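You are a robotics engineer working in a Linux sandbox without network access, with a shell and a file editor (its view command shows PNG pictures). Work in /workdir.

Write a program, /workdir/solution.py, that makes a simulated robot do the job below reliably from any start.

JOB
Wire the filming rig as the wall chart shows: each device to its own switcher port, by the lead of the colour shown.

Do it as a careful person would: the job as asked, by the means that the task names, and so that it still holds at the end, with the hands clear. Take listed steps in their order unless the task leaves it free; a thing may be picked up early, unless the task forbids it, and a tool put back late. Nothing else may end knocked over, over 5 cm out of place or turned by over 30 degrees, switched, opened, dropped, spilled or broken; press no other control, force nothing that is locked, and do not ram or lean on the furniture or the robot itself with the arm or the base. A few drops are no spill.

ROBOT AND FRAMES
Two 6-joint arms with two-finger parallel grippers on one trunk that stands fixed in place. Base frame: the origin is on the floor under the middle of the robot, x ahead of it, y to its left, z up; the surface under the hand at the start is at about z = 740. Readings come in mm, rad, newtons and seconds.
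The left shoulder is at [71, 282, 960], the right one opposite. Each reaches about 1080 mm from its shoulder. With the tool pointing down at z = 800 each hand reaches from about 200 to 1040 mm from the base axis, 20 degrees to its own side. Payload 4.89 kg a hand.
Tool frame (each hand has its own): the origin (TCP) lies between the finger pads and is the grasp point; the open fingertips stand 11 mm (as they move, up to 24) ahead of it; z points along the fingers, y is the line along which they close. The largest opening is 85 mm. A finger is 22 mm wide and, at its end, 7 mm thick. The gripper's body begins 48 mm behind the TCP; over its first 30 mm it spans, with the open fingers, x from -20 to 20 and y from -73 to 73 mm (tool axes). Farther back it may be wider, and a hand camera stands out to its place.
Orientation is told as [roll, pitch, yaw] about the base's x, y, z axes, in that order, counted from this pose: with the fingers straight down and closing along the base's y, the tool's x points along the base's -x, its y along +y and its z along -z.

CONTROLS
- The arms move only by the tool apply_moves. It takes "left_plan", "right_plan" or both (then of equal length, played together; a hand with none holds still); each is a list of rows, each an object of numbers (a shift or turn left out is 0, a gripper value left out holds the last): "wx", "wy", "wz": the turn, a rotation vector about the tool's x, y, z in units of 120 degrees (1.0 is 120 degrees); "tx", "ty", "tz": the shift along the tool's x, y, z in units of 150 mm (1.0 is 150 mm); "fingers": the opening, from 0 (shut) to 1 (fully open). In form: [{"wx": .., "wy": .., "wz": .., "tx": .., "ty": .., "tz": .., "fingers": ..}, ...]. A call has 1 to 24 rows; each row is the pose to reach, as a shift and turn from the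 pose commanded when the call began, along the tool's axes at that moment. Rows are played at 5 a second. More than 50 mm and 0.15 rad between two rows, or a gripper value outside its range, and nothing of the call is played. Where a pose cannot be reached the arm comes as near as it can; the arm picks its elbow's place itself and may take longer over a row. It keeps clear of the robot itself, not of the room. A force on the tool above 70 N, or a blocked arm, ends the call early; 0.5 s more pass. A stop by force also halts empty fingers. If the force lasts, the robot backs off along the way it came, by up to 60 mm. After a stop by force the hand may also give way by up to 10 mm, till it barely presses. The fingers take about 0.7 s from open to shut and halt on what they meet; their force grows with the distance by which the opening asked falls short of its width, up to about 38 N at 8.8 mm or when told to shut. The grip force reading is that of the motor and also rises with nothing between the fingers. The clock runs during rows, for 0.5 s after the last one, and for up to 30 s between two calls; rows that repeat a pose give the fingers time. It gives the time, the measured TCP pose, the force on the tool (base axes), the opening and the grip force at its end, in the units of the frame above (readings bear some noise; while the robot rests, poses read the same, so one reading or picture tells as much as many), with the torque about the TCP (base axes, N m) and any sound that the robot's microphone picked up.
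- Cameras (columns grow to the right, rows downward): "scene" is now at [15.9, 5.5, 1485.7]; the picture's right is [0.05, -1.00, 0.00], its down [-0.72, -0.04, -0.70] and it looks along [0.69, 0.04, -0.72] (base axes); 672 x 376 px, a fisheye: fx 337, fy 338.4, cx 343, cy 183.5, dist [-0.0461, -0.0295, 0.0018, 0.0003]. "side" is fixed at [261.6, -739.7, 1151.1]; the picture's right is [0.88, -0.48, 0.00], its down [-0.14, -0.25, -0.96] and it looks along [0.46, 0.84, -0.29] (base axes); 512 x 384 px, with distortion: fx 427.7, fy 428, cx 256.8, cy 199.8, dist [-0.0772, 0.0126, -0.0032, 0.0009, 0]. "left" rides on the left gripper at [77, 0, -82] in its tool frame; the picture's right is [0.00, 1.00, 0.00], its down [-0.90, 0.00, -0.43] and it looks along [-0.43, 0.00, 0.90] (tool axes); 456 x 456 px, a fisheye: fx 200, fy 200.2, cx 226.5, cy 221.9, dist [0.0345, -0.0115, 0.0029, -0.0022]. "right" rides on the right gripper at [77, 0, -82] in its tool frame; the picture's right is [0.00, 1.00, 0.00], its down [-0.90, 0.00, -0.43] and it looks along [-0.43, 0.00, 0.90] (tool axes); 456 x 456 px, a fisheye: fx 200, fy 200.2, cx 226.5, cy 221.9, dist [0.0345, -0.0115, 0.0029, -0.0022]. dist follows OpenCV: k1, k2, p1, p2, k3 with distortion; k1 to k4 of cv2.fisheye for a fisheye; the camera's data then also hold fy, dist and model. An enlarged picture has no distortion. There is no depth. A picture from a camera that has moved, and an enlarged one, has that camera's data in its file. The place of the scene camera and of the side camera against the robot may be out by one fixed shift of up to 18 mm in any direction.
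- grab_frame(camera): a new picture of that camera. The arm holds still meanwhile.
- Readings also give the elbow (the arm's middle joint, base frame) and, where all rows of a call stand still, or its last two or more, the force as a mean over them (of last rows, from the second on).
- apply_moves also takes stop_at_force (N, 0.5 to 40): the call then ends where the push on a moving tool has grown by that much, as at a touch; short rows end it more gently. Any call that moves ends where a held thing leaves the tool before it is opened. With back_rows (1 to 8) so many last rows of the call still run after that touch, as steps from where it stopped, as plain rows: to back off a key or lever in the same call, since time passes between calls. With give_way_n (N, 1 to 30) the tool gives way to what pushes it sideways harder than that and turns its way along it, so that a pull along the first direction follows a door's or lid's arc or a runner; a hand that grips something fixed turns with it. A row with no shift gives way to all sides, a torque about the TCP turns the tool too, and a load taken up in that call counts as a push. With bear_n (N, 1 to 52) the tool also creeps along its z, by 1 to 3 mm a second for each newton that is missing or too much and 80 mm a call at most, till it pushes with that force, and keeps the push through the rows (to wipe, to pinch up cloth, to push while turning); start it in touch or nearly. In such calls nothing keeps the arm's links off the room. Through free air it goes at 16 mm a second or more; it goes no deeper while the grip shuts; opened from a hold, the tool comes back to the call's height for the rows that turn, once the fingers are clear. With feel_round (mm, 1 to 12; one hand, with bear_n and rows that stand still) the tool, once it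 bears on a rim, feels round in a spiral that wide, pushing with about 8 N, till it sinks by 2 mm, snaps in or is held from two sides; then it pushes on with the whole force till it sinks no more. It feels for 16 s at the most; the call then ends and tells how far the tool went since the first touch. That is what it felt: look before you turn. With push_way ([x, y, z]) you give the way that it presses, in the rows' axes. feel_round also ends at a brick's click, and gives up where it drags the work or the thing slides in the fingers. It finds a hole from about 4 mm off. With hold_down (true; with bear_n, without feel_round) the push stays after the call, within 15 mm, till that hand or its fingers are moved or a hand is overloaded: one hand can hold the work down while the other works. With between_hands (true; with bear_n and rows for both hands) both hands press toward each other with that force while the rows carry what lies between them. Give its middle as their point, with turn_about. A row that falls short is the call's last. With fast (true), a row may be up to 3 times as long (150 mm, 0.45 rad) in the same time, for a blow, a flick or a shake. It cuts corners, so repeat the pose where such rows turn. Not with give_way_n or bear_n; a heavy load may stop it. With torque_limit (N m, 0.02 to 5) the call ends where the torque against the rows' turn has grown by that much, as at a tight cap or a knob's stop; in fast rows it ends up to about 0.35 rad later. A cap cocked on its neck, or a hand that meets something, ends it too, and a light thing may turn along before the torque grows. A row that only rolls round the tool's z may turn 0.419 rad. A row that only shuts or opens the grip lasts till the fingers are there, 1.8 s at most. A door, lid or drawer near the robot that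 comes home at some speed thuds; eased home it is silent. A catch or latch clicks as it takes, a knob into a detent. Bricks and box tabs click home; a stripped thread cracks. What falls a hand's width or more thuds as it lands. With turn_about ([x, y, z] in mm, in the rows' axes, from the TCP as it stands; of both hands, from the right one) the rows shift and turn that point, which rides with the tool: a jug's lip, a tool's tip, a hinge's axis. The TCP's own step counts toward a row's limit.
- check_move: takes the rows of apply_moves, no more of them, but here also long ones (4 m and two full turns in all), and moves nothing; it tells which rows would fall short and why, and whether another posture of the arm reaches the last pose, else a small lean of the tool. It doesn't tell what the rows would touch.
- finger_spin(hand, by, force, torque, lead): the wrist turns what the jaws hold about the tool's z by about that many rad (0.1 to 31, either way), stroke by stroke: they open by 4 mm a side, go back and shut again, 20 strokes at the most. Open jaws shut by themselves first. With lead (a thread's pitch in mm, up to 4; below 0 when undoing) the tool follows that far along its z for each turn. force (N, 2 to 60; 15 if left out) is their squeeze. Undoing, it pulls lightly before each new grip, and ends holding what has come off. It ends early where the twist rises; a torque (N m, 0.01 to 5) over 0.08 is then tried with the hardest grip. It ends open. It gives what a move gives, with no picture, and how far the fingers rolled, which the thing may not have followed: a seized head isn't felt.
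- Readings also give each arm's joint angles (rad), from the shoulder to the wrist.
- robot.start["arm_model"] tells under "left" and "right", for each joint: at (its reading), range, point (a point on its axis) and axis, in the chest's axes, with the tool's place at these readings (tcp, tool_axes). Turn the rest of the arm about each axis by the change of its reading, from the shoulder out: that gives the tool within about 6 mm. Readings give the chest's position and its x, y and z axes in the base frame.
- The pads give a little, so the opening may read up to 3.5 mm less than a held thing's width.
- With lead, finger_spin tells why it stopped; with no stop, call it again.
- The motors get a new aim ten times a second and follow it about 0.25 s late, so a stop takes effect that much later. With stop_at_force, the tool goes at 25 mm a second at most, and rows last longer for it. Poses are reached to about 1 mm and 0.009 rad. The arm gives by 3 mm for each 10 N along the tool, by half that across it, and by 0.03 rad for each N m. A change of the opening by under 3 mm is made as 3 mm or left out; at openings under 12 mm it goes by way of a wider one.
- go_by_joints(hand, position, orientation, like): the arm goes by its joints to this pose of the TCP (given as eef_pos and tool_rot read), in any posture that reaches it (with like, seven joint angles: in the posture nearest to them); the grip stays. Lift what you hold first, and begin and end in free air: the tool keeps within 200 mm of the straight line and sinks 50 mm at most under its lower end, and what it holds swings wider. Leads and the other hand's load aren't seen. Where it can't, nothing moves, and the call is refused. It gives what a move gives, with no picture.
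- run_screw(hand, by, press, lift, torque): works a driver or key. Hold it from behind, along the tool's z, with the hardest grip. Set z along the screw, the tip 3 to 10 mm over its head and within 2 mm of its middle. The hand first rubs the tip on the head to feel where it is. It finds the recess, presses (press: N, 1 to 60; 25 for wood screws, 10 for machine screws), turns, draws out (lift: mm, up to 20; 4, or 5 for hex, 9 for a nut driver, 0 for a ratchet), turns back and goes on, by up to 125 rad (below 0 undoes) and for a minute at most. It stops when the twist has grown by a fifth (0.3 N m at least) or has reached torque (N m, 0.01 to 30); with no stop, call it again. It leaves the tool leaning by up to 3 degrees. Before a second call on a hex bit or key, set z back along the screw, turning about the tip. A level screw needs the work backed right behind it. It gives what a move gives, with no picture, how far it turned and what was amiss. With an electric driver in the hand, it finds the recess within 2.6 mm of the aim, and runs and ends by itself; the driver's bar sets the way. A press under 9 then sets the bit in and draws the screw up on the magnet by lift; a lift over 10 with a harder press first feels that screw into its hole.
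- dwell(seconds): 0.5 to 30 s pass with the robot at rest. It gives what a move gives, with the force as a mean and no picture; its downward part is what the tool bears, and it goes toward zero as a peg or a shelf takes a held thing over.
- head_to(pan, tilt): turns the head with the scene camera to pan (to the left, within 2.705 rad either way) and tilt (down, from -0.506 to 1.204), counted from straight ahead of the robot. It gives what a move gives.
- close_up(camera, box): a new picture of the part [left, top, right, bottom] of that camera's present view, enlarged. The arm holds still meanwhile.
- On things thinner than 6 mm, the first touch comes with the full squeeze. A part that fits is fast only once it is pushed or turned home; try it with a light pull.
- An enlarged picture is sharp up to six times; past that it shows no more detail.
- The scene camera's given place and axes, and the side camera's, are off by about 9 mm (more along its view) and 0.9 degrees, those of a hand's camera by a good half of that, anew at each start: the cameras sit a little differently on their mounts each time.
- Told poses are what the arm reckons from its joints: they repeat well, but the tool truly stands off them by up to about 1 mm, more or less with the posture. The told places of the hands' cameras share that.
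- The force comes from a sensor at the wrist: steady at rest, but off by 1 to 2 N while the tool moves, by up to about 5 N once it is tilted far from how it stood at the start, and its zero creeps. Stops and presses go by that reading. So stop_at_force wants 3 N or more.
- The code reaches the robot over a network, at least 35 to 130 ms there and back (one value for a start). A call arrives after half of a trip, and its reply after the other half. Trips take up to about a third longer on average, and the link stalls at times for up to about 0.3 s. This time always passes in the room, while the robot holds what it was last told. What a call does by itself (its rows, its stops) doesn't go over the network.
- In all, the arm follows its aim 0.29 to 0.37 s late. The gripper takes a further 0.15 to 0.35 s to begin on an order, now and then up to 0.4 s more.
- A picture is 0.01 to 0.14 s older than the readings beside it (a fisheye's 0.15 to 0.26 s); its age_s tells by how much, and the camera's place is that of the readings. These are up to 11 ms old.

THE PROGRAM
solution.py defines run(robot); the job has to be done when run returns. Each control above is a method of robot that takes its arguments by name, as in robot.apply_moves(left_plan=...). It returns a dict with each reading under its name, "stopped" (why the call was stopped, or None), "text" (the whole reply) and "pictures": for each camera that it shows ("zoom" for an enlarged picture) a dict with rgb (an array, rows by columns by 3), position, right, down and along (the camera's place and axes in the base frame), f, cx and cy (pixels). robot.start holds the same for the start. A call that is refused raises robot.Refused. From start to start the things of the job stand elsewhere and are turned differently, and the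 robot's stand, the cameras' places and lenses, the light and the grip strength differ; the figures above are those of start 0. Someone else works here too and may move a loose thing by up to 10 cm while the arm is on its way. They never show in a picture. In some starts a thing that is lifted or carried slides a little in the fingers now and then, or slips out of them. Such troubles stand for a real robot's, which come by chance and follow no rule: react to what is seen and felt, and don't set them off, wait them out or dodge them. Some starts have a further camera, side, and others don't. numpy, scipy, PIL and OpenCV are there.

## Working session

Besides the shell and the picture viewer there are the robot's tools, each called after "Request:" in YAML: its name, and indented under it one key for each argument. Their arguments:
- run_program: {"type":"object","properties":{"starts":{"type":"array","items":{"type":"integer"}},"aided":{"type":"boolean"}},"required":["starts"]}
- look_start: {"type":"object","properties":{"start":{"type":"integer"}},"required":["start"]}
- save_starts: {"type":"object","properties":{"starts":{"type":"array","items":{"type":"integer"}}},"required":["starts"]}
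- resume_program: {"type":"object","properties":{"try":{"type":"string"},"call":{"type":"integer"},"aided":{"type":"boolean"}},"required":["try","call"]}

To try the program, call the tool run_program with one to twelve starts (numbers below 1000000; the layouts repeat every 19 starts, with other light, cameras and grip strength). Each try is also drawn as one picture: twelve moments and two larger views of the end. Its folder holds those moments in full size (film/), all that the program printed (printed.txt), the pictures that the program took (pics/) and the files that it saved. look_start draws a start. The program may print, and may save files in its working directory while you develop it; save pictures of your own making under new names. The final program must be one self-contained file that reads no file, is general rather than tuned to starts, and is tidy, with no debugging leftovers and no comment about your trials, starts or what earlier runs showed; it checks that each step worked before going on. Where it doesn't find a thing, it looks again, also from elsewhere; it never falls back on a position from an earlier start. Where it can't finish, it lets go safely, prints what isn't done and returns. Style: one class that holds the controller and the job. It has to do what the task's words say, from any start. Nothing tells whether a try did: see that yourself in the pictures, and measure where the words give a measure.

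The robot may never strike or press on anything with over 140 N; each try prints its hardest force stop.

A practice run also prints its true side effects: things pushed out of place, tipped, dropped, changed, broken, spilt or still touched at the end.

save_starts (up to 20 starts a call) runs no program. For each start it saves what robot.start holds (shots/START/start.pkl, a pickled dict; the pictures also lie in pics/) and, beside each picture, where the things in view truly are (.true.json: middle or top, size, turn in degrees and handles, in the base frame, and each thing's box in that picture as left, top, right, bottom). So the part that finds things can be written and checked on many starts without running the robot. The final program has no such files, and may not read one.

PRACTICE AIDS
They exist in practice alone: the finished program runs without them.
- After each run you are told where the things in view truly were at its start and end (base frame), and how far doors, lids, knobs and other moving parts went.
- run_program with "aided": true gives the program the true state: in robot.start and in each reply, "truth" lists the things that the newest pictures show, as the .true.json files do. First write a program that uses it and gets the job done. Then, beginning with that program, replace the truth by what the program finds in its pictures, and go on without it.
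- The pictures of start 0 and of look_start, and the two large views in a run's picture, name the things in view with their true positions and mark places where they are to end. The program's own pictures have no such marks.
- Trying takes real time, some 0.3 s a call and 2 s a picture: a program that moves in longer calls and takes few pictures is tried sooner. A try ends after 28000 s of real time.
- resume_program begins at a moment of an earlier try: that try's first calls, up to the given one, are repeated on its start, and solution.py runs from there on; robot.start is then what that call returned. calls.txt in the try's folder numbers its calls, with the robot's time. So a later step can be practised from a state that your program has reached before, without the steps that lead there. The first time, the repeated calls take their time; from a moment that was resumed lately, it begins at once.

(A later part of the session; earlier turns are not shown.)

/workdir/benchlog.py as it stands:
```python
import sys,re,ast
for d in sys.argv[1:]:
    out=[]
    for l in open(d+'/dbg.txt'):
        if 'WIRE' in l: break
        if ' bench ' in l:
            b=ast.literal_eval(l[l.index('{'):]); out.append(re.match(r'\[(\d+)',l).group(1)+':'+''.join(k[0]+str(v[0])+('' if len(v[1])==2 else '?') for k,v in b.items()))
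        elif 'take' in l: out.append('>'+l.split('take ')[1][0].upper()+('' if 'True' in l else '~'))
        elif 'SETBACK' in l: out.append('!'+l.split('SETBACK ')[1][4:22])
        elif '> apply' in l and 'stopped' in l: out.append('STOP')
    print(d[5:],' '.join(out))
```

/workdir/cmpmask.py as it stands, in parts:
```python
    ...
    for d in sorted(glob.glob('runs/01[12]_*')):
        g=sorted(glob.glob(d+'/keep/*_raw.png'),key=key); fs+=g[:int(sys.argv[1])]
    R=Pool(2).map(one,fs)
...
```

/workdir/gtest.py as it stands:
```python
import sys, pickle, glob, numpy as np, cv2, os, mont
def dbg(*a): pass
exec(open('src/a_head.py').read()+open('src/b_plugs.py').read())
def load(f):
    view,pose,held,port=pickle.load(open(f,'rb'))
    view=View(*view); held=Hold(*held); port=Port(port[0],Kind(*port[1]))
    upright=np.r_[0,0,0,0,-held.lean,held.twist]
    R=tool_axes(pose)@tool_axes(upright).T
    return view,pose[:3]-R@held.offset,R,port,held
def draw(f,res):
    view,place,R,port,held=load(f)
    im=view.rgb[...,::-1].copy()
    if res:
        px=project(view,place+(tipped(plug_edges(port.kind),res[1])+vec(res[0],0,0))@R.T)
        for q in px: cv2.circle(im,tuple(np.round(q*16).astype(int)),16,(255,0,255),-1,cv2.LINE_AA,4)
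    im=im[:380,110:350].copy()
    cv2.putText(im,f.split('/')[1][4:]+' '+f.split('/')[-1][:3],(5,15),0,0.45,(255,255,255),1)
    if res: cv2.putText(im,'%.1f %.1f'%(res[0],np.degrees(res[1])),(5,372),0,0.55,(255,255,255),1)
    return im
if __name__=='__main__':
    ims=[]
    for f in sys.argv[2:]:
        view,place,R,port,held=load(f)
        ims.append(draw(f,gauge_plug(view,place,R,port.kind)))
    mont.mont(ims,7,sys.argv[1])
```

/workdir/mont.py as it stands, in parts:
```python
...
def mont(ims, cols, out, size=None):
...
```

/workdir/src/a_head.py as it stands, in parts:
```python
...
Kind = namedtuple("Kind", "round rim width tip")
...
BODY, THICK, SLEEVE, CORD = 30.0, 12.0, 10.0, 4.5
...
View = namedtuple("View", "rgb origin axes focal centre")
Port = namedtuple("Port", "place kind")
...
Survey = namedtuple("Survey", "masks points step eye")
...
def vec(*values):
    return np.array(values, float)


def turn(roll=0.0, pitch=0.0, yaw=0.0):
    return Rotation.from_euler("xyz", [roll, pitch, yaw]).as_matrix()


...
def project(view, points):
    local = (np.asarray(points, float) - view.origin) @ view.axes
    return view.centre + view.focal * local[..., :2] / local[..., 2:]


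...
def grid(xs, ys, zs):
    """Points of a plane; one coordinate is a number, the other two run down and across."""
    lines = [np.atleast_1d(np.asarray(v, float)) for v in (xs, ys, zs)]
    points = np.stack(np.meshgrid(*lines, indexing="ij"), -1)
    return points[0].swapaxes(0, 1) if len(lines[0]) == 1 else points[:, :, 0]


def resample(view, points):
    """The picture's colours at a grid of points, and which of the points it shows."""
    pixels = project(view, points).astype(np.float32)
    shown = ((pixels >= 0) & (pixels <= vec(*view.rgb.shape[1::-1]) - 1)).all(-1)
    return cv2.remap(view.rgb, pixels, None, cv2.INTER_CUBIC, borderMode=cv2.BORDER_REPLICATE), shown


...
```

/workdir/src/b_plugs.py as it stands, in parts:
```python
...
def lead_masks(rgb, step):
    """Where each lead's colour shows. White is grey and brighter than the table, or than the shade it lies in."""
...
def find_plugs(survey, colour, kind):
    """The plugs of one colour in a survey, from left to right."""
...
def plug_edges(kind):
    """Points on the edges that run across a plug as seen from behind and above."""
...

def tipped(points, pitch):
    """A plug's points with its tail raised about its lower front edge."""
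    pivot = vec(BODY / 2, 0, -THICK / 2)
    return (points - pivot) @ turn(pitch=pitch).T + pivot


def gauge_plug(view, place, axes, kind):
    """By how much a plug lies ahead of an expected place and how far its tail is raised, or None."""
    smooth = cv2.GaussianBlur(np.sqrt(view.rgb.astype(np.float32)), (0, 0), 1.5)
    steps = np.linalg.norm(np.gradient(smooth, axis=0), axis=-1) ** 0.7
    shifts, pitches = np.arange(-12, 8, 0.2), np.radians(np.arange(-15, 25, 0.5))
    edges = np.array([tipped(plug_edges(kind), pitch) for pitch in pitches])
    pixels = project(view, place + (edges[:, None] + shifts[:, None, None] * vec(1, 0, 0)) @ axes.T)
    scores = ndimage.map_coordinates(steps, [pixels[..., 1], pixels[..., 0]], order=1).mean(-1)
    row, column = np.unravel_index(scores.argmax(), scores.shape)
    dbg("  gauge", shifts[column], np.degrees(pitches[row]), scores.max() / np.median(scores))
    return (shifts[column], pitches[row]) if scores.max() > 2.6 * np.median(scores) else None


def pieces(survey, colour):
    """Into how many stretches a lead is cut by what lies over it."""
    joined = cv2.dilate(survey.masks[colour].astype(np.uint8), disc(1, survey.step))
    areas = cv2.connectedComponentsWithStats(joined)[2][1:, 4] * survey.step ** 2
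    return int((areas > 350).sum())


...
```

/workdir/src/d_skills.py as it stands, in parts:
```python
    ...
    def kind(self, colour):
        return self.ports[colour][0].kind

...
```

View /workdir/v/g.png

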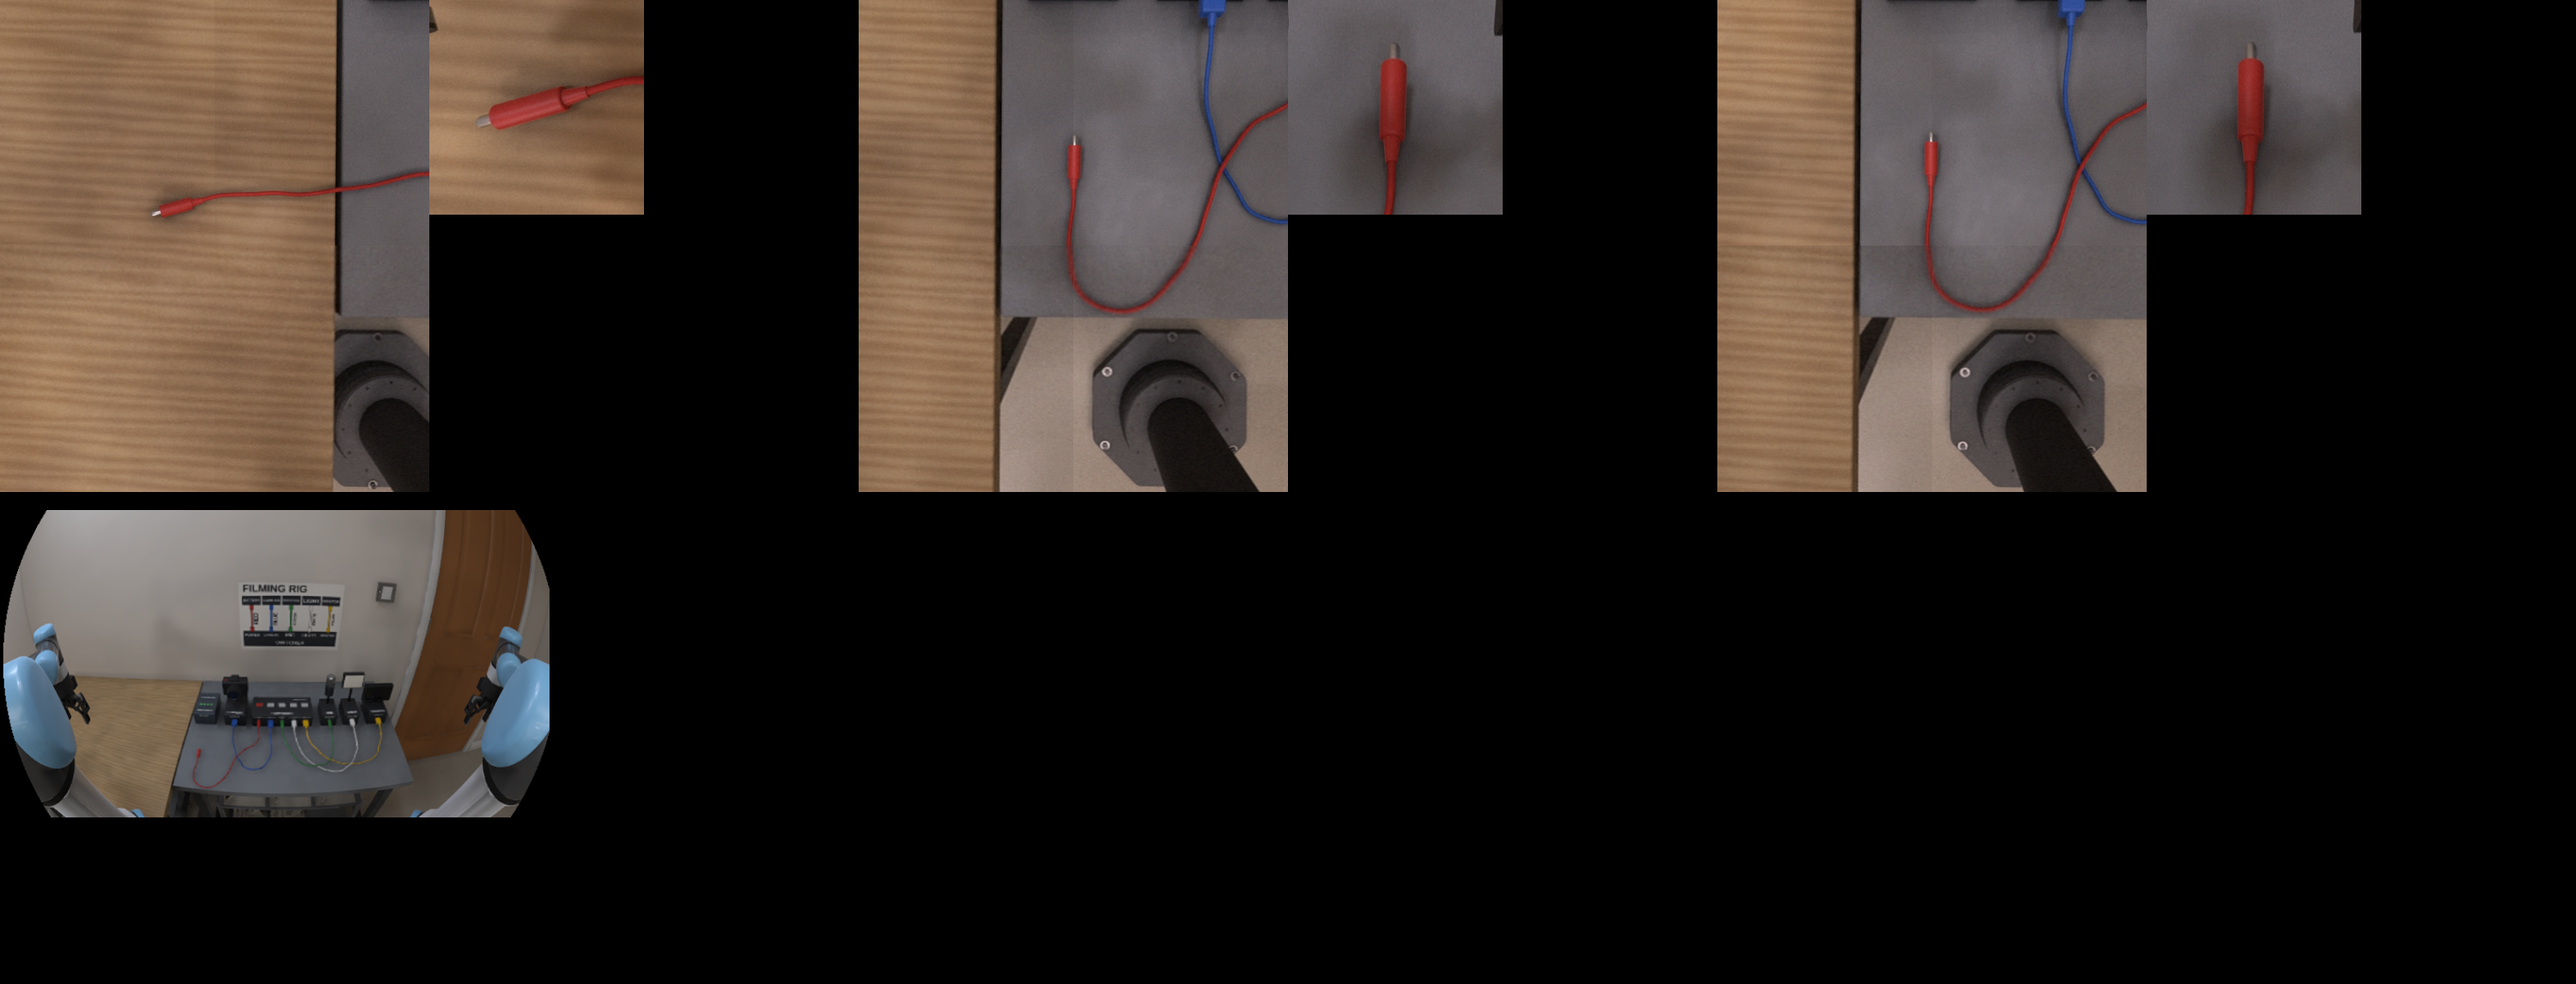

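```bash
cd /workdir && cp -r src v/src_012b && python - <<'EOF'
import re
p='src/b_plugs.py'; s=open(p).read()
old=s[s.index('def tipped('):s.index('def pieces(')]
new='''def tipped(points, pitch):
    """A lying plug's points with its tail raised or, if the pitch is negative, its nose."""
    pivot = vec(np.sign(pitch) * BODY / 2, 0, -THICK / 2)
    return (points - pivot) @ turn(pitch=pitch).T + pivot


def gauge_plug(view, place, axes, kind):
    """By how much a held plug lies ahead of an expected place and how far its tail is raised, or None."""
    without_rims = cv2.morphologyEx(view.rgb, cv2.MORPH_OPEN, np.ones((7, 7)))
    smooth = cv2.GaussianBlur(np.sqrt(without_rims.astype(np.float32)), (0, 0), 1.5)
    steps = np.linalg.norm(np.gradient(smooth, axis=0), axis=-1) ** 0.7
    shifts, pitches = np.arange(-8, 8, 0.2), np.radians(np.arange(-20, 18, 0.5))
    edges = np.array([tipped(plug_edges(kind), pitch) for pitch in pitches])
    pixels = project(view, place + (edges[:, None] + shifts[:, None, None] * vec(1, 0, 0)) @ axes.T)
    scores = ndimage.map_coordinates(steps, [pixels[..., 1], pixels[..., 0]], order=1).mean(-1)
    row, column = np.unravel_index(scores.argmax(), scores.shape)
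    dbg("  gauge", shifts[column], np.degrees(pitches[row]), scores.max() / np.median(scores))
    return (shifts[column], pitches[row]) if scores.max() > 2.2 * np.median(scores) else None


'''
open(p,'w').write(s.replace(old,new))
EOF
cat > gall.py <<'EOF'
from gtest import *
import gtest
L=[]
gtest.dbg=lambda *a: L.append(a[1:])
out=[]
for d in sorted(glob.glob('runs/01[12]_start*')):
    row=[]
    for f in sorted(glob.glob(d+'/keep/*_aim.pkl'),key=lambda f:int(f.split('/')[-1].split('_')[0])):
        view,place,R,port,held=load(f)
        r=gauge_plug(view,place,R,port.kind)
        second=abs(held.lean-0.21)>1e-9 or place[0]>port.place[0]-port.kind.tip-15-23
        out.append((f,second,port.kind.round,*L[-1]))
pickle.dump(out,open('/tmp/gall.pkl','wb'))
for sec in (0,1):
  for rnd in (0,1):
    A=np.array([o[3:] for o in out if o[1]==sec and o[2]==rnd])
    print('second',sec,'round',rnd,len(A)); print(np.percentile(A,[0,2,10,50,90,98,100],axis=0).round(1).T)
EOF
python gall.py; python gtest.py v/g.png runs/012_start24/keep/{169,171,247,249,398,400,421}_aim.pkl $(ls runs/012_start23/keep/*_aim.pkl | tail -21 | head -14)
```

```text
second 0 round 0 187
[[-3.6 -2.  -1.4 -0.2  1.2  1.6  3. ]
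 [-2.  -0.5  0.5  6.   8.   8.1  9.5]
 [ 4.3  4.8  5.1  5.6  6.5  7.2  7.9]]
second 0 round 1 102
[[ -3.4  -2.2  -1.4  -0.5   0.8   1.4   1.6]
 [-10.5  -9.   -8.5  -0.5   3.    4.5   5.5]
 [  2.2   2.6   2.8   3.7   5.3   5.9   6.2]]
second 1 round 0 187
[[-2.2 -1.1 -0.6  0.   0.6  1.6  2.2]
 [-1.5 -0.5  0.   0.   1.   6.1 17. ]
 [ 4.6  4.9  5.2  5.8  7.   7.8  8.1]]
second 1 round 1 67
[[-2.6 -2.1 -1.  -0.2  0.4  0.7  0.8]
 [-1.5 -1.  -0.5  0.   1.7  4.   5. ]
 [ 2.4  2.6  3.   4.5  5.7  6.2  6.6]]
```

View /workdir/v/g.png

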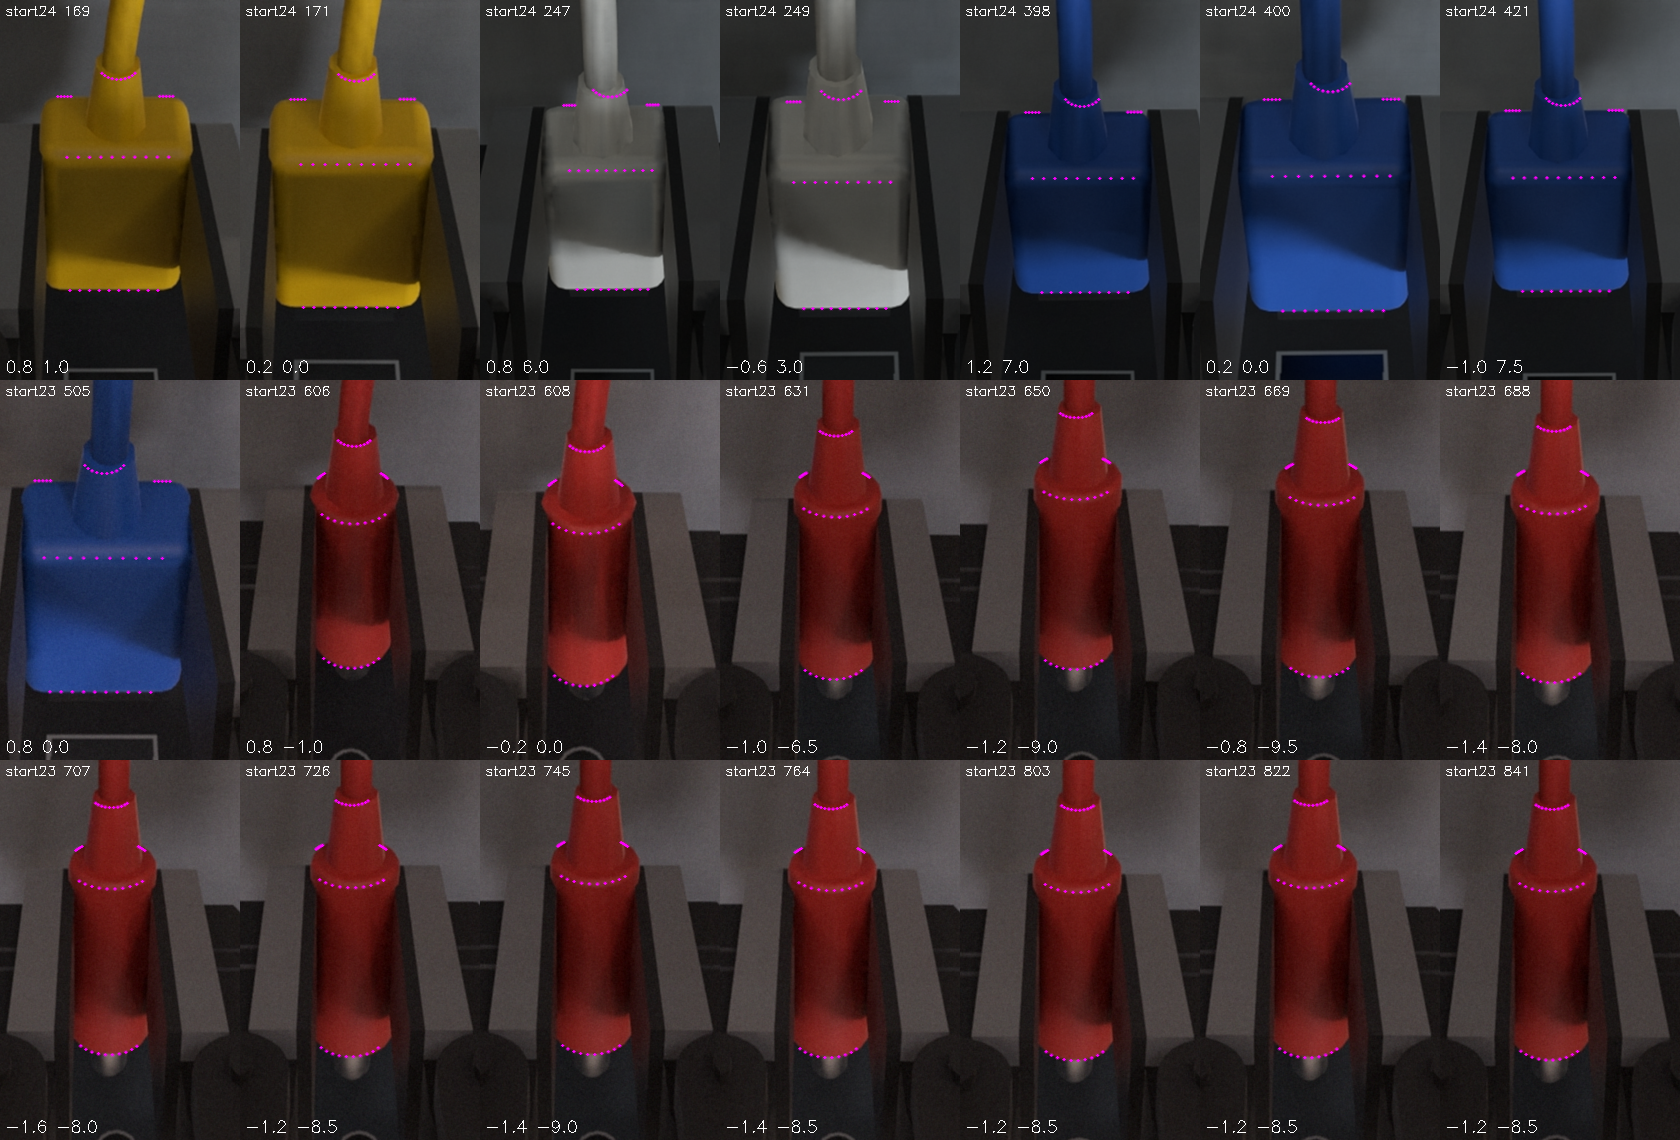

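```bash
cd /workdir && python - <<'EOF'
import pickle,os
out=pickle.load(open('/tmp/gall.pkl','rb'))
sel=[o for o in out if '012_' in o[0] and ((o[1] and abs(o[4])>2.4) or abs(o[3])>2.1 or o[5]<2.55)]
for o in sel: print(o[0],o[1],round(o[3],1),round(o[4],1),round(o[5],1))
os.system('python gtest.py v/g.png '+' '.join(o[0] for o in sel[:21]))
EOF
```

```text
runs/012_start19/keep/338_aim.pkl False 3.0 0.0 5.2
runs/012_start22/keep/262_aim.pkl False -2.6 5.5 7.9
runs/012_start23/keep/407_aim.pkl False -3.4 5.5 4.3
runs/012_start24/keep/249_aim.pkl True -0.6 3.0 7.5
runs/012_start27/keep/337_aim.pkl True -2.2 17.0 6.0
runs/012_start29/keep/260_aim.pkl False -2.4 6.5 6.7
runs/012_start29/keep/453_aim.pkl True 0.2 1.0 2.4
runs/012_start29/keep/491_aim.pkl False -1.0 1.5 2.5
runs/012_start29/keep/632_aim.pkl False -0.6 -1.0 2.2
runs/012_start29/keep/912_aim.pkl True -1.0 2.5 2.6
runs/012_start33/keep/951_aim.pkl False -3.6 8.0 5.7
```

View /workdir/v/g.png

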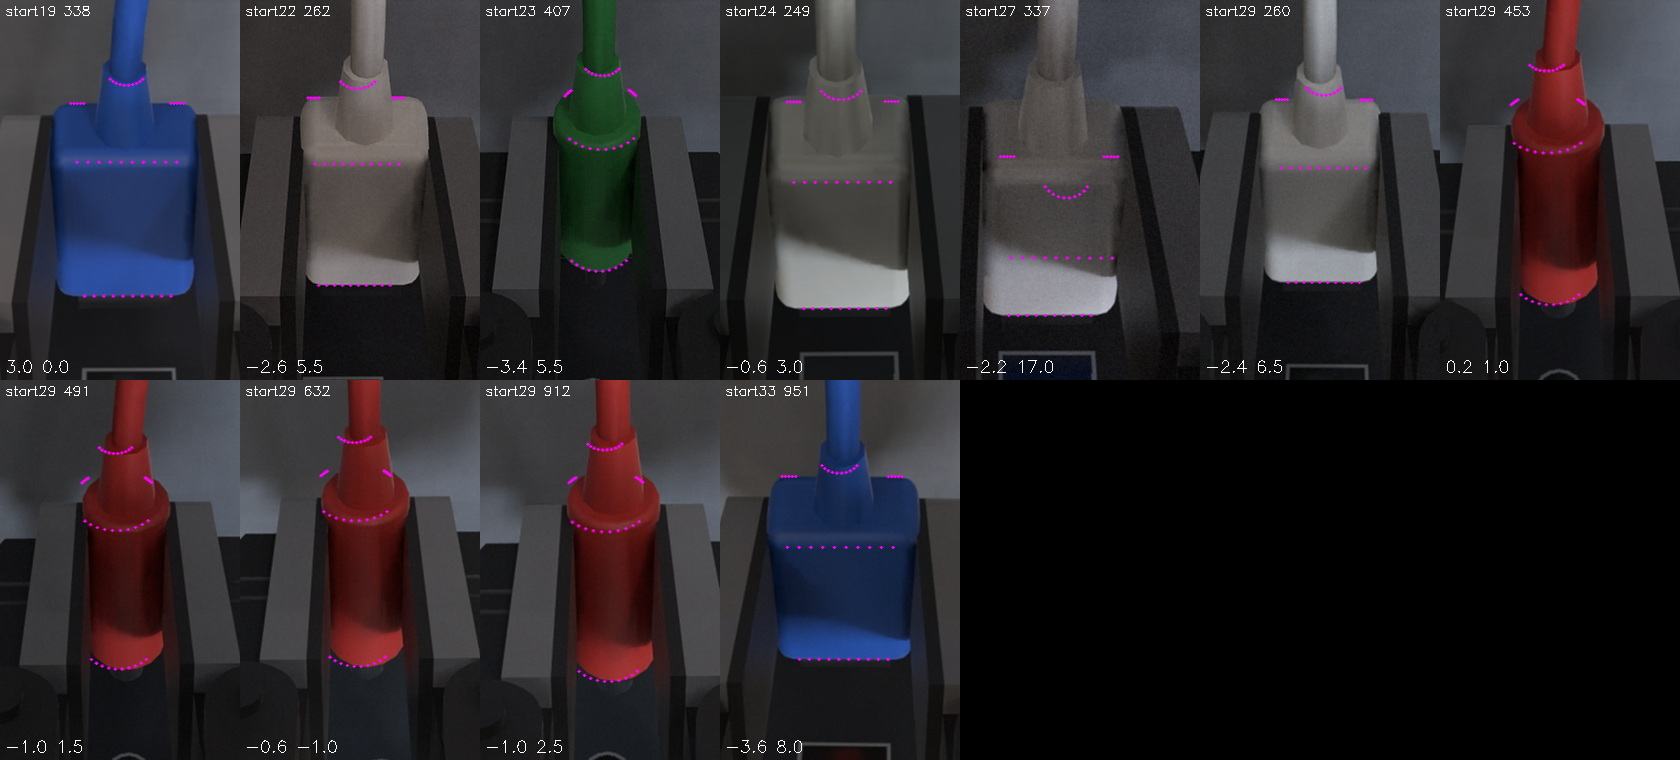

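```bash
cd /workdir && for d in runs/012_* runs/011_*; do echo "$d: $(grep calib $d/dbg.txt | cut -d']' -f2- | tr -s ' ' | tr '\n' ' ')"; python - $d <<'EOF'
import sys,re
L=open(sys.argv[1]+'/dbg.txt').read().splitlines()
o=[]
for i,l in enumerate(L):
    if 'eased' in l and 'True' in L[i-1]:
        v=[float(x) for x in re.findall(r'-?\d+\.\d*',l.split('eased')[1])]
        o.append('(%.1f %.1f|%.0f %.0f)'%(v[1],v[2],v[4],v[5]))
print('   ',' '.join(o[:12]), ' tries', sum(' at [' in l for l in L),'snaps',len(o))
EOF
done
```

```text
runs/012_start19:  calib left 8 [-0.55 1.924 0.981 0.006 0.002 0. ] [ 3.891 180.654 31.894]  calib right 8 [-1.569 1.618 -4.759 -0.001 0. 0.005] [ -0.834 -268.579 32.888] 
    (1.0 -0.6|-0 0) (-0.1 -0.3|0 -1) (0.2 -0.1|0 -0) (0.6 -0.7|3 -1) (0.4 -0.5|-1 -3) (0.3 -0.4|0 -2) (-0.1 -0.8|0 -0) (0.4 -0.6|1 -1) (0.3 -0.4|-0 -2)  tries 12 snaps 9
runs/012_start21:  calib left 8 [-1.072 4.736 -6.872 0.008 0. -0.007] [ 3.073 180.021 32.623]  calib right 8 [-2.973 6.975 7.762 0.001 0.001 -0.002] [ 5.915 -269.072 31.744] 
    (0.4 -0.5|-1 -0) (0.6 -0.6|-0 0) (-0.5 -0.2|-0 -0) (0.4 -0.6|2 0) (0.1 -1.2|0 -1) (-0.4 0.1|-1 -1) (-0.7 0.1|0 1) (0.1 0.1|0 -0) (-0.6 -0.3|-1 -2)  tries 10 snaps 9
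runs/012_start22:  calib left 8 [ 2.882 -1.073 -5.245 0.001 -0. 0.002] [ -0.628 182.723 30.833]  calib right 8 [-2.857 -0.756 -3.467 -0.003 0. -0.001] [ -2.322 -267.354 31.586] 
    (-0.6 -0.2|-3 1) (-0.7 -0.7|-0 -1) (-1.0 -1.0|-2 1) (-0.8 -0.6|0 -1) (0.1 -0.1|-0 1) (-0.6 -0.4|-1 -2) (-0.4 -0.6|-1 -1) (0.0 -0.4|-1 -1) (-0.5 -0.1|-3 0) (-0.6 -0.3|-0 -0)  tries 10 snaps 10
runs/012_start23:  calib left 8 [-3.262 4.488 -6.641 0.003 0. -0.005] [ 4.112 176.537 31.408]  calib right 8 [-3.551 -0.765 -5.276 -0.005 -0. 0.005] [ 6.319 -272.789 32.79 ] 
    (0.8 -0.1|-0 -0) (-0.0 -0.2|3 -1) (0.4 -0.7|-1 -0) (0.3 -0.3|4 1) (0.4 -0.3|-1 1) (0.4 0.6|0 0) (0.2 -0.9|0 -1) (-0.0 -0.3|-1 -0) (-0.1 -0.4|1 -3)  tries 9 snaps 9
runs/012_start24:  calib left 8 [ 0.101 2.483 -5.883 -0.002 -0.006 0.005] [ 8.922 178.056 31.55 ]  calib right 8 [-4.89 -0.517 -1.667 0.004 -0.007 0.004] [ 1.532 -273.313 32.764] 
    (0.5 -0.2|-0 0) (0.6 -0.2|-0 1) (0.0 -0.4|1 0) (0.6 -0.5|-1 -1) (0.4 -0.2|-0 0) (0.3 -0.5|-0 1) (0.4 -0.4|-0 -0) (0.5 -0.3|3 -2) (0.0 -0.4|2 -2)  tries 9 snaps 9
runs/012_start25:  calib left 8 [ 2.173 -5.257 -3.417 -0.002 0.001 0.011] [ -8.028 181.642 32.724]  calib right 8 [-1.792 -2.775 5.418 0.005 0.004 -0.001] [ -12.522 -268.452 32.456] 
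    (0.1 -0.2|1 1) (0.3 -0.5|0 -1) (0.0 -0.4|0 -1) (0.3 0.4|0 -0) (0.4 -0.1|-1 -0) (-0.3 -0.1|2 1) (-0.2 0.0|0 0) (-0.0 0.3|-1 -1) (-0.4 -0.4|-1 -2)  tries 9 snaps 9
runs/012_start27:  calib left 8 [-7.597 -2.018 1.525 0.003 0.001 -0.003] [ -2.808 172.434 31.121]  calib right 8 [-4.618 6.252 1.956 -0.005 -0.007 0.002] [ -4.762 -277.364 32.239] 
    (-0.1 -0.6|-0 0) (0.1 -0.7|0 1) (0.1 -0.2|3 -1) (-0.2 -0.9|-0 -1) (-0.1 -0.5|-0 -1) (0.1 -0.1|-0 0) (-0.0 -0.3|-0 -2) (-0.2 -0.5|-1 -0) (0.3 -0.6|-0 -1)  tries 10 snaps 9
runs/012_start29:  calib left 8 [-0.168 4.783 -6.62 -0. -0.016 0.007] [ 9.781 177.636 32.273]  calib right 8 [ 0.179 -2.854 -4.819 -0.002 0.001 -0.003] [ 2.524 -273.462 32.085] 
    (0.1 -0.4|2 -2) (0.2 -0.2|1 -1) (0.0 -0.5|0 -1) (-0.5 0.1|1 -0) (-0.7 -0.3|-0 0) (-0.5 -0.9|-1 0) (-0.5 -0.2|-0 0) (-0.9 -0.3|-1 0) (-0.4 -1.9|0 -6)  tries 11 snaps 9
runs/012_start30:  calib left 8 [ 1.363 -0.256 -1.019 0.005 -0.003 -0.007] [ -4.965 181.141 32.133]  calib right 8 [-0.673 -2.739 6.05 -0.007 -0.002 -0.012] [ 0.083 -268.853 32.752] 
    (0.3 -0.3|0 -3) (-0.0 -0.1|0 -2) (0.3 -0.4|0 0) (0.4 0.1|-1 -0) (0.1 -0.7|0 0) (0.4 -0.3|-2 -0) (-0.1 -0.0|0 -0) (-0.3 -0.3|-0 0) (-0.2 0.3|-2 0) (-0.4 -0.0|-0 0)  tries 11 snaps 10
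runs/012_start31:  calib left 8 [-0.069 2.981 0.599 0.001 0.003 -0.005] [ 2.026 180.528 32.731]  calib right 8 [-2.395 2.4 15.518 0.001 -0.01 0.007] [ 3.879 -269.797 32.796] 
    (-0.1 -0.4|1 -2) (0.2 -0.2|0 -1) (0.4 -0.3|-1 -2) (-0.4 0.1|-2 0) (-0.2 0.4|-2 0) (-0.8 -0.3|-0 1) (-0.4 -0.1|-3 -0) (-0.2 0.3|-2 1) (-0.7 -0.9|-0 -2)  tries 9 snaps 9
runs/012_start33:  calib left 8 [ 1.504 0.181 4.044 0.003 0.009 -0.004] [ -6.602 182.635 32.328]  calib right 8 [-2.794 5.754 3.274 -0.004 0.003 -0.006] [ 4.66 -267.553 31.762] 
    (-0.0 -0.5|-0 -1) (-0.1 -0.4|-1 -0) (-0.0 -1.0|0 -1) (-0.1 -0.4|0 -1) (-0.0 -0.3|0 0) (-0.3 0.2|0 -0) (0.2 -0.7|-0 -1) (0.0 -0.0|-0 -2) (0.0 -0.1|-0 0) (-0.0 -0.2|-0 0)  tries 10 snaps 10
runs/012_start34:  calib left 8 [-2.414 3.275 -3.059 -0.003 -0.012 -0. ] [ 6.239 174.209 32.687]  calib right 8 [ 2.949 4.4 9.888 0.004 -0.011 0.002] [ 6.434 -275.726 31.962] 
    (-0.1 -0.2|-3 -1) (-0.2 -0.3|0 -0) (-0.7 -0.4|-2 -2) (-0.1 -0.4|0 -0) (-0.3 -0.1|-1 0) (0.2 0.0|-3 0) (0.0 -0.3|0 0) (0.0 -0.0|-0 1) (0.1 0.1|-1 1)  tries 9 snaps 9
runs/011_start1:  calib left 8 [-0.024 -1.156 -1.775 -0.011 -0.001 -0.002] [ 0.346 178.874 32.436]  calib right 8 [-0.431 0.484 7.736 0.005 -0.001 -0.002] [ 4.478 -270.794 31.818] 
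    (0.2 -0.6|1 -2) (0.2 -0.7|-0 -1) (0.1 -0.6|-2 1) (0.4 0.0|0 -2) (0.2 -0.1|-1 0) (0.1 -0.1|1 -3) (0.1 0.0|1 1) (0.2 -1.0|-1 -5) (-0.1 -0.2|0 -1) (0.0 1.5|0 1)  tries 10 snaps 10
runs/011_start13:  calib left 8 [-2.049 -5.184 2.605 0.001 0.001 0. ] [ -8.353 179.134 32.117]  calib right 8 [-3.315 1.019 8.129 0.003 -0.01 0.002] [ -10.019 -270.374 31.722] 
    (0.2 -0.1|-0 1) (0.0 -1.1|3 -2) (0.3 -0.2|3 -1) (0.1 0.2|-1 0) (0.3 0.1|0 0) (0.3 -0.4|-0 -1) (-0.2 -0.2|-1 -1) (-0.1 -1.2|-0 -2) (-0.1 -0.1|-0 0) (0.3 -0.1|0 -1)  tries 10 snaps 10
runs/011_start7:  calib left 8 [ 0.026 9.487 5.118 -0.001 0.006 -0.009] [ 14.703 182.161 31.629]  calib right 8 [ 0.376 -1.013 0.531 -0.002 -0.002 0.002] [ 18.612 -268.155 30.732] 
    (0.7 -0.5|1 0) (0.3 -0.5|3 0) (0.4 -0.7|1 -0) (0.5 0.2|0 -1) (0.6 -1.3|1 -1) (0.5 -0.6|0 -2) (0.4 -0.0|0 1) (0.3 -0.3|1 -1) (0.5 0.1|1 0) (0.3 0.1|3 -1)  tries 10 snaps 10
runs/011_start9:  calib left 8 [ 0.018 2.07 3.817 -0.002 -0.014 0.006] [ 6.732 177.749 32.436]  calib right 8 [ 1.537 -2.542 -5.578 0.001 -0.002 -0.004] [ -0.591 -272.204 31.284] 
    (0.5 -0.1|1 2) (-0.2 -0.3|-2 1) (-0.1 -0.1|-2 0) (-0.3 -0.4|-3 -3) (0.3 -0.4|1 0) (-0.2 -0.0|-0 1) (-0.4 -0.1|-0 -0) (0.2 0.1|1 0) (0.1 0.0|0 1) (-0.2 -0.4|-1 -1)  tries 15 snaps 10
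```

```bash
cd /workdir && python - <<'EOF'
p='src/b_plugs.py'; s=open(p).read()
old=s[s.index('def gauge_plug('):s.index('def pieces(')]
new='''def gauge_plug(view, place, axes, kind):
    """By how much a held plug lies ahead of an expected place and how far its tail is raised, or None."""
    without_rims = cv2.morphologyEx(view.rgb, cv2.MORPH_OPEN, np.ones((7, 7)))
    smooth = cv2.GaussianBlur(np.sqrt(without_rims.astype(np.float32)), (0, 0), 1.5)
    steps = np.linalg.norm(np.gradient(smooth, axis=0), axis=-1) ** 0.7
    shifts, pitches = grid(np.arange(-8, 8, 0.2), np.arange(-1.5, 1.6, 0.75), 0), np.radians(np.arange(-14, 14, 0.5))
    edges = np.array([tipped(plug_edges(kind), pitch) for pitch in pitches])
    pixels = project(view, place + (edges[:, None, None] + shifts[:, :, None]) @ axes.T)
    scores = ndimage.map_coordinates(steps, [pixels[..., 1], pixels[..., 0]], order=1).mean(-1).max(-1)
    row, column = np.unravel_index(scores.argmax(), scores.shape)
    dbg("  gauge", shifts[column, 0, 0], np.degrees(pitches[row]), scores.max() / np.median(scores))
    return (shifts[column, 0, 0], pitches[row]) if scores.max() > 2 * np.median(scores) else None


'''
open(p,'w').write(s.replace(old,new))
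EOF
time python gall.py;  python - <<'EOF'
import pickle,os
out=pickle.load(open('/tmp/gall.pkl','rb'))
sel=[o for o in out if '012_' in o[0] and ((o[1] and abs(o[4])>2.4) or abs(o[3])>2.1 or o[5]<2.55 or abs(o[4])>9.5)]
for o in sel: print(o[0],o[1],round(o[3],1),round(o[4],1),round(o[5],1))
EOF
```

```text
second 0 round 0 187
[[-3.6 -2.1 -1.4 -0.2  1.2  1.8  3. ]
 [-2.  -0.5  0.5  6.   8.   8.5  9. ]
 [ 4.1  4.5  4.8  5.2  5.8  6.5  7. ]]
second 0 round 1 102
[[ -3.4  -2.2  -1.4  -0.3   0.8   1.2   1.4]
 [-10.5  -9.   -8.5   0.    3.    4.5   6. ]
 [  2.6   2.7   2.9   3.5   4.1   4.4   4.7]]
second 1 round 0 187
[[-1.4 -1.  -0.6  0.   0.6  1.6  2.2]
 [-1.  -0.5  0.   0.   1.   6.3  7. ]
 [ 4.2  4.6  4.8  5.3  6.2  7.   7.3]]
second 1 round 1 67
[[-2.6 -2.1 -1.2 -0.2  0.4  0.7  0.8]
 [-1.5 -1.3 -0.5  0.   2.2  4.   5. ]
 [ 2.8  3.   3.2  3.8  4.4  4.8  4.8]]
runs/012_start19/keep/338_aim.pkl False 3.0 0.0 4.7
runs/012_start21/keep/707_aim.pkl True -1.4 2.5 3.0
runs/012_start22/keep/262_aim.pkl False -2.6 5.0 6.9
runs/012_start22/keep/459_aim.pkl False -2.2 9.0 5.4
runs/012_start23/keep/407_aim.pkl False -3.4 6.0 3.2
runs/012_start23/keep/1070_aim.pkl False -0.6 -10.5 2.9
runs/012_start24/keep/249_aim.pkl True -0.6 3.0 6.4
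runs/012_start29/keep/260_aim.pkl False -2.4 6.5 6.1
runs/012_start29/keep/912_aim.pkl True -1.2 2.5 4.2
runs/012_start33/keep/951_aim.pkl False -3.6 8.0 5.2
real	0m38.978s
user	0m36.700s
sys	0m2.451s
```

```bash
cd /workdir && cat > htest.py <<'EOF'
from gtest import *
def colour_of(port):
    ys={'red':(300,88),'blue':(180,44),'green':(0,-180),'white':(-44,-270),'yellow':(-88,-380)}
    return min(ys,key=lambda c:min(abs(port.place[1]-y) for y in ys[c]))
def front(view,port,colour):
    step=0.4
    x,y,z=port.place
    points=grid(np.arange(x-50,x+20,step),np.arange(y-30,y+30,step),z)
    rgb,shown=resample(view,points)
    sv=Survey(lead_masks(rgb,step),points,step,view.origin)
    return find_plugs(sv,colour,port.kind),rgb,sv
if __name__=='__main__':
    ims=[];R=[]
    for d in sorted(glob.glob('runs/012_start*')):
        seen=set()
        for f in sorted(glob.glob(d+'/keep/*_home.pkl'),key=lambda f:int(f.split('/')[-1].split('_')[0])):
            view,port=pickle.load(open(f,'rb')); view=View(*view); port=Port(port[0],Kind(*port[1]))
            if round(port.place[1]) in seen: continue
            seen.add(round(port.place[1]))
            c=colour_of(port)
            plugs,rgb,sv=front(view,port,c)
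            off=[np.r_[(p.place-port.place+vec(15,0,0))[:2],np.degrees(p.heading)].round(1).tolist() for p in plugs]
            R.append(off[0] if len(off)==1 else [99,99,99])
            if len(off)!=1 or abs(off[0][0])>2.5 or abs(off[0][2])>8 or len(ims)<6:
                print(f,c,off)
                im=rgb[...,::-1].copy()
                cv2.drawContours(im,cv2.findContours(sv.masks[c].astype(np.uint8),cv2.RETR_LIST,cv2.CHAIN_APPROX_NONE)[0],-1,(255,0,255),1)
                ims.append(cv2.resize(im[::-1,::-1],None,fx=1.5,fy=1.5))
    print(np.percentile(R,[0,5,50,95,100],axis=0).T.round(1),len(R))
    mont.mont(ims[:32],8,'v/g.png')
EOF
python htest.py
```

```text
runs/012_start19/keep/587_home.pkl yellow [[-1.7, 0.0, -0.9]]
runs/012_start19/keep/589_home.pkl white [[-1.7, 0.1, 0.6]]
runs/012_start19/keep/592_home.pkl green [[-0.2, -1.2, -0.2]]
runs/012_start19/keep/594_home.pkl yellow [[-4.3, 4.2, 0.1]]
runs/012_start19/keep/608_home.pkl white [[-3.4, 2.9, 0.5]]
runs/012_start19/keep/622_home.pkl green [[-0.9, 1.2, -0.0]]
runs/012_start19/keep/628_home.pkl red [[3.7, 1.6, -0.1]]
runs/012_start21/keep/724_home.pkl green [[4.0, -1.0, 0.3]]
runs/012_start21/keep/748_home.pkl red [[3.6, -0.6, 0.1]]
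runs/012_start24/keep/629_home.pkl yellow [[-3.2, 0.0, 1.5]]
runs/012_start24/keep/637_home.pkl red [[3.0, 1.2, 0.3]]
runs/012_start25/keep/677_home.pkl yellow [[3.4, -2.7, -0.0]]
runs/012_start27/keep/728_home.pkl green [[-2.8, -0.1, 0.3]]
runs/012_start27/keep/738_home.pkl red [[3.0, 1.3, 0.0]]
runs/012_start29/keep/975_home.pkl red [[4.3, 2.9, -0.1]]
runs/012_start30/keep/542_home.pkl yellow [[-3.0, 1.1, -0.6]]
runs/012_start30/keep/573_home.pkl red [[2.6, 0.2, -0.1]]
runs/012_start33/keep/595_home.pkl yellow [[2.9, -2.7, 0.0]]
runs/012_start33/keep/597_home.pkl white [[2.9, -2.3, -0.1]]
runs/012_start33/keep/1050_home.pkl blue [[-2.8, -0.1, -0.4]]
[[-4.3 -2.5  0.1  3.   4.3]
 [-2.7 -1.6  0.3  2.9  4.3]
 [-2.7 -1.2  0.   0.8  1.5]] 111
```

View /workdir/v/g.png

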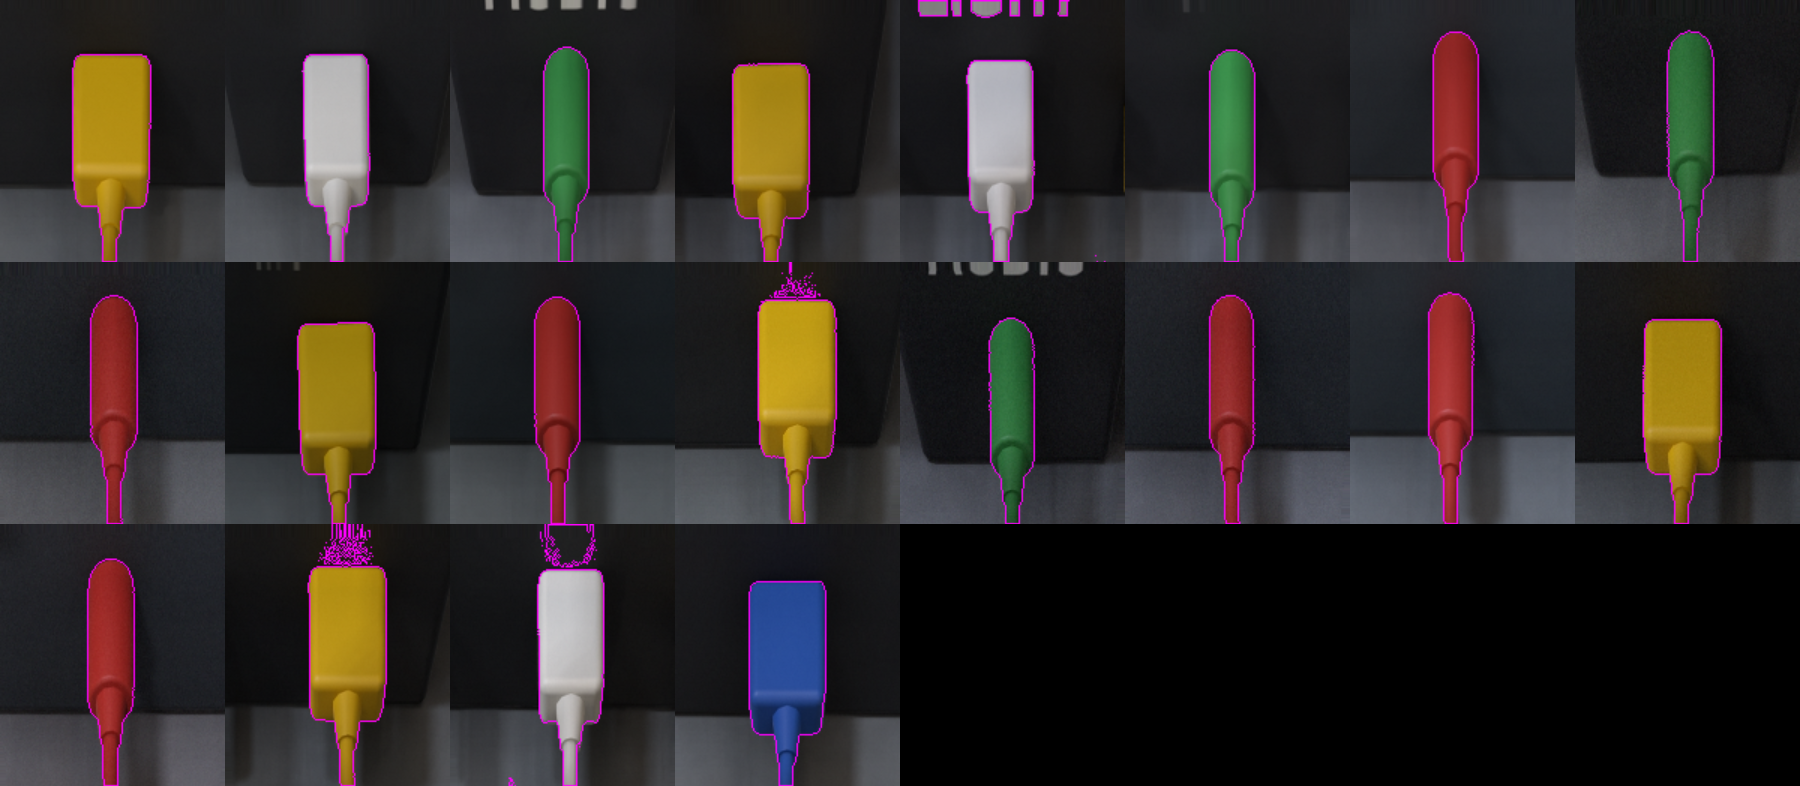

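```bash
cd /workdir && python benchlog.py runs/012_start21 | cut -c1-250 | head -30; ls runs/012_start21/keep | grep raw | sort -n | head -30 | tr '\n' ' '; python - <<'EOF'
import cv2,mont,glob
d='runs/012_start21/'
fs=sorted(glob.glob(d+'keep/*_raw.png'),key=lambda f:int(f.split('/')[-1].split('_')[0]))
ims=[]
for f in fs:
    im=cv2.imread(f)
    if im.shape[1]>900:
        cv2.putText(im,f[-11:-8],(5,20),0,0.7,(255,255,255),2); ims.append(im)
mont.mont(ims[:6],2,'v/g.png')
EOF
```

```text
012_start21 50:y2w2g2b1r2 >B 82:y2w1g2r2 >W~ 107:y2g2r2 >R 133:y2g1 >G 159:y2
050_raw.png 052_raw.png 058_raw.png 082_raw.png 084_raw.png 107_raw.png 109_raw.png 133_raw.png 135_raw.png 159_raw.png 165_raw.png 175_raw.png 179_raw.png 191_raw.png 203_raw.png 227_raw.png 236_raw.png 245_raw.png 250_raw.png 259_raw.png 268_raw.png 273_raw.png 282_raw.png 291_raw.png 296_raw.png 305_raw.png 314_raw.png 319_raw.png 328_raw.png 337_raw.png 
```

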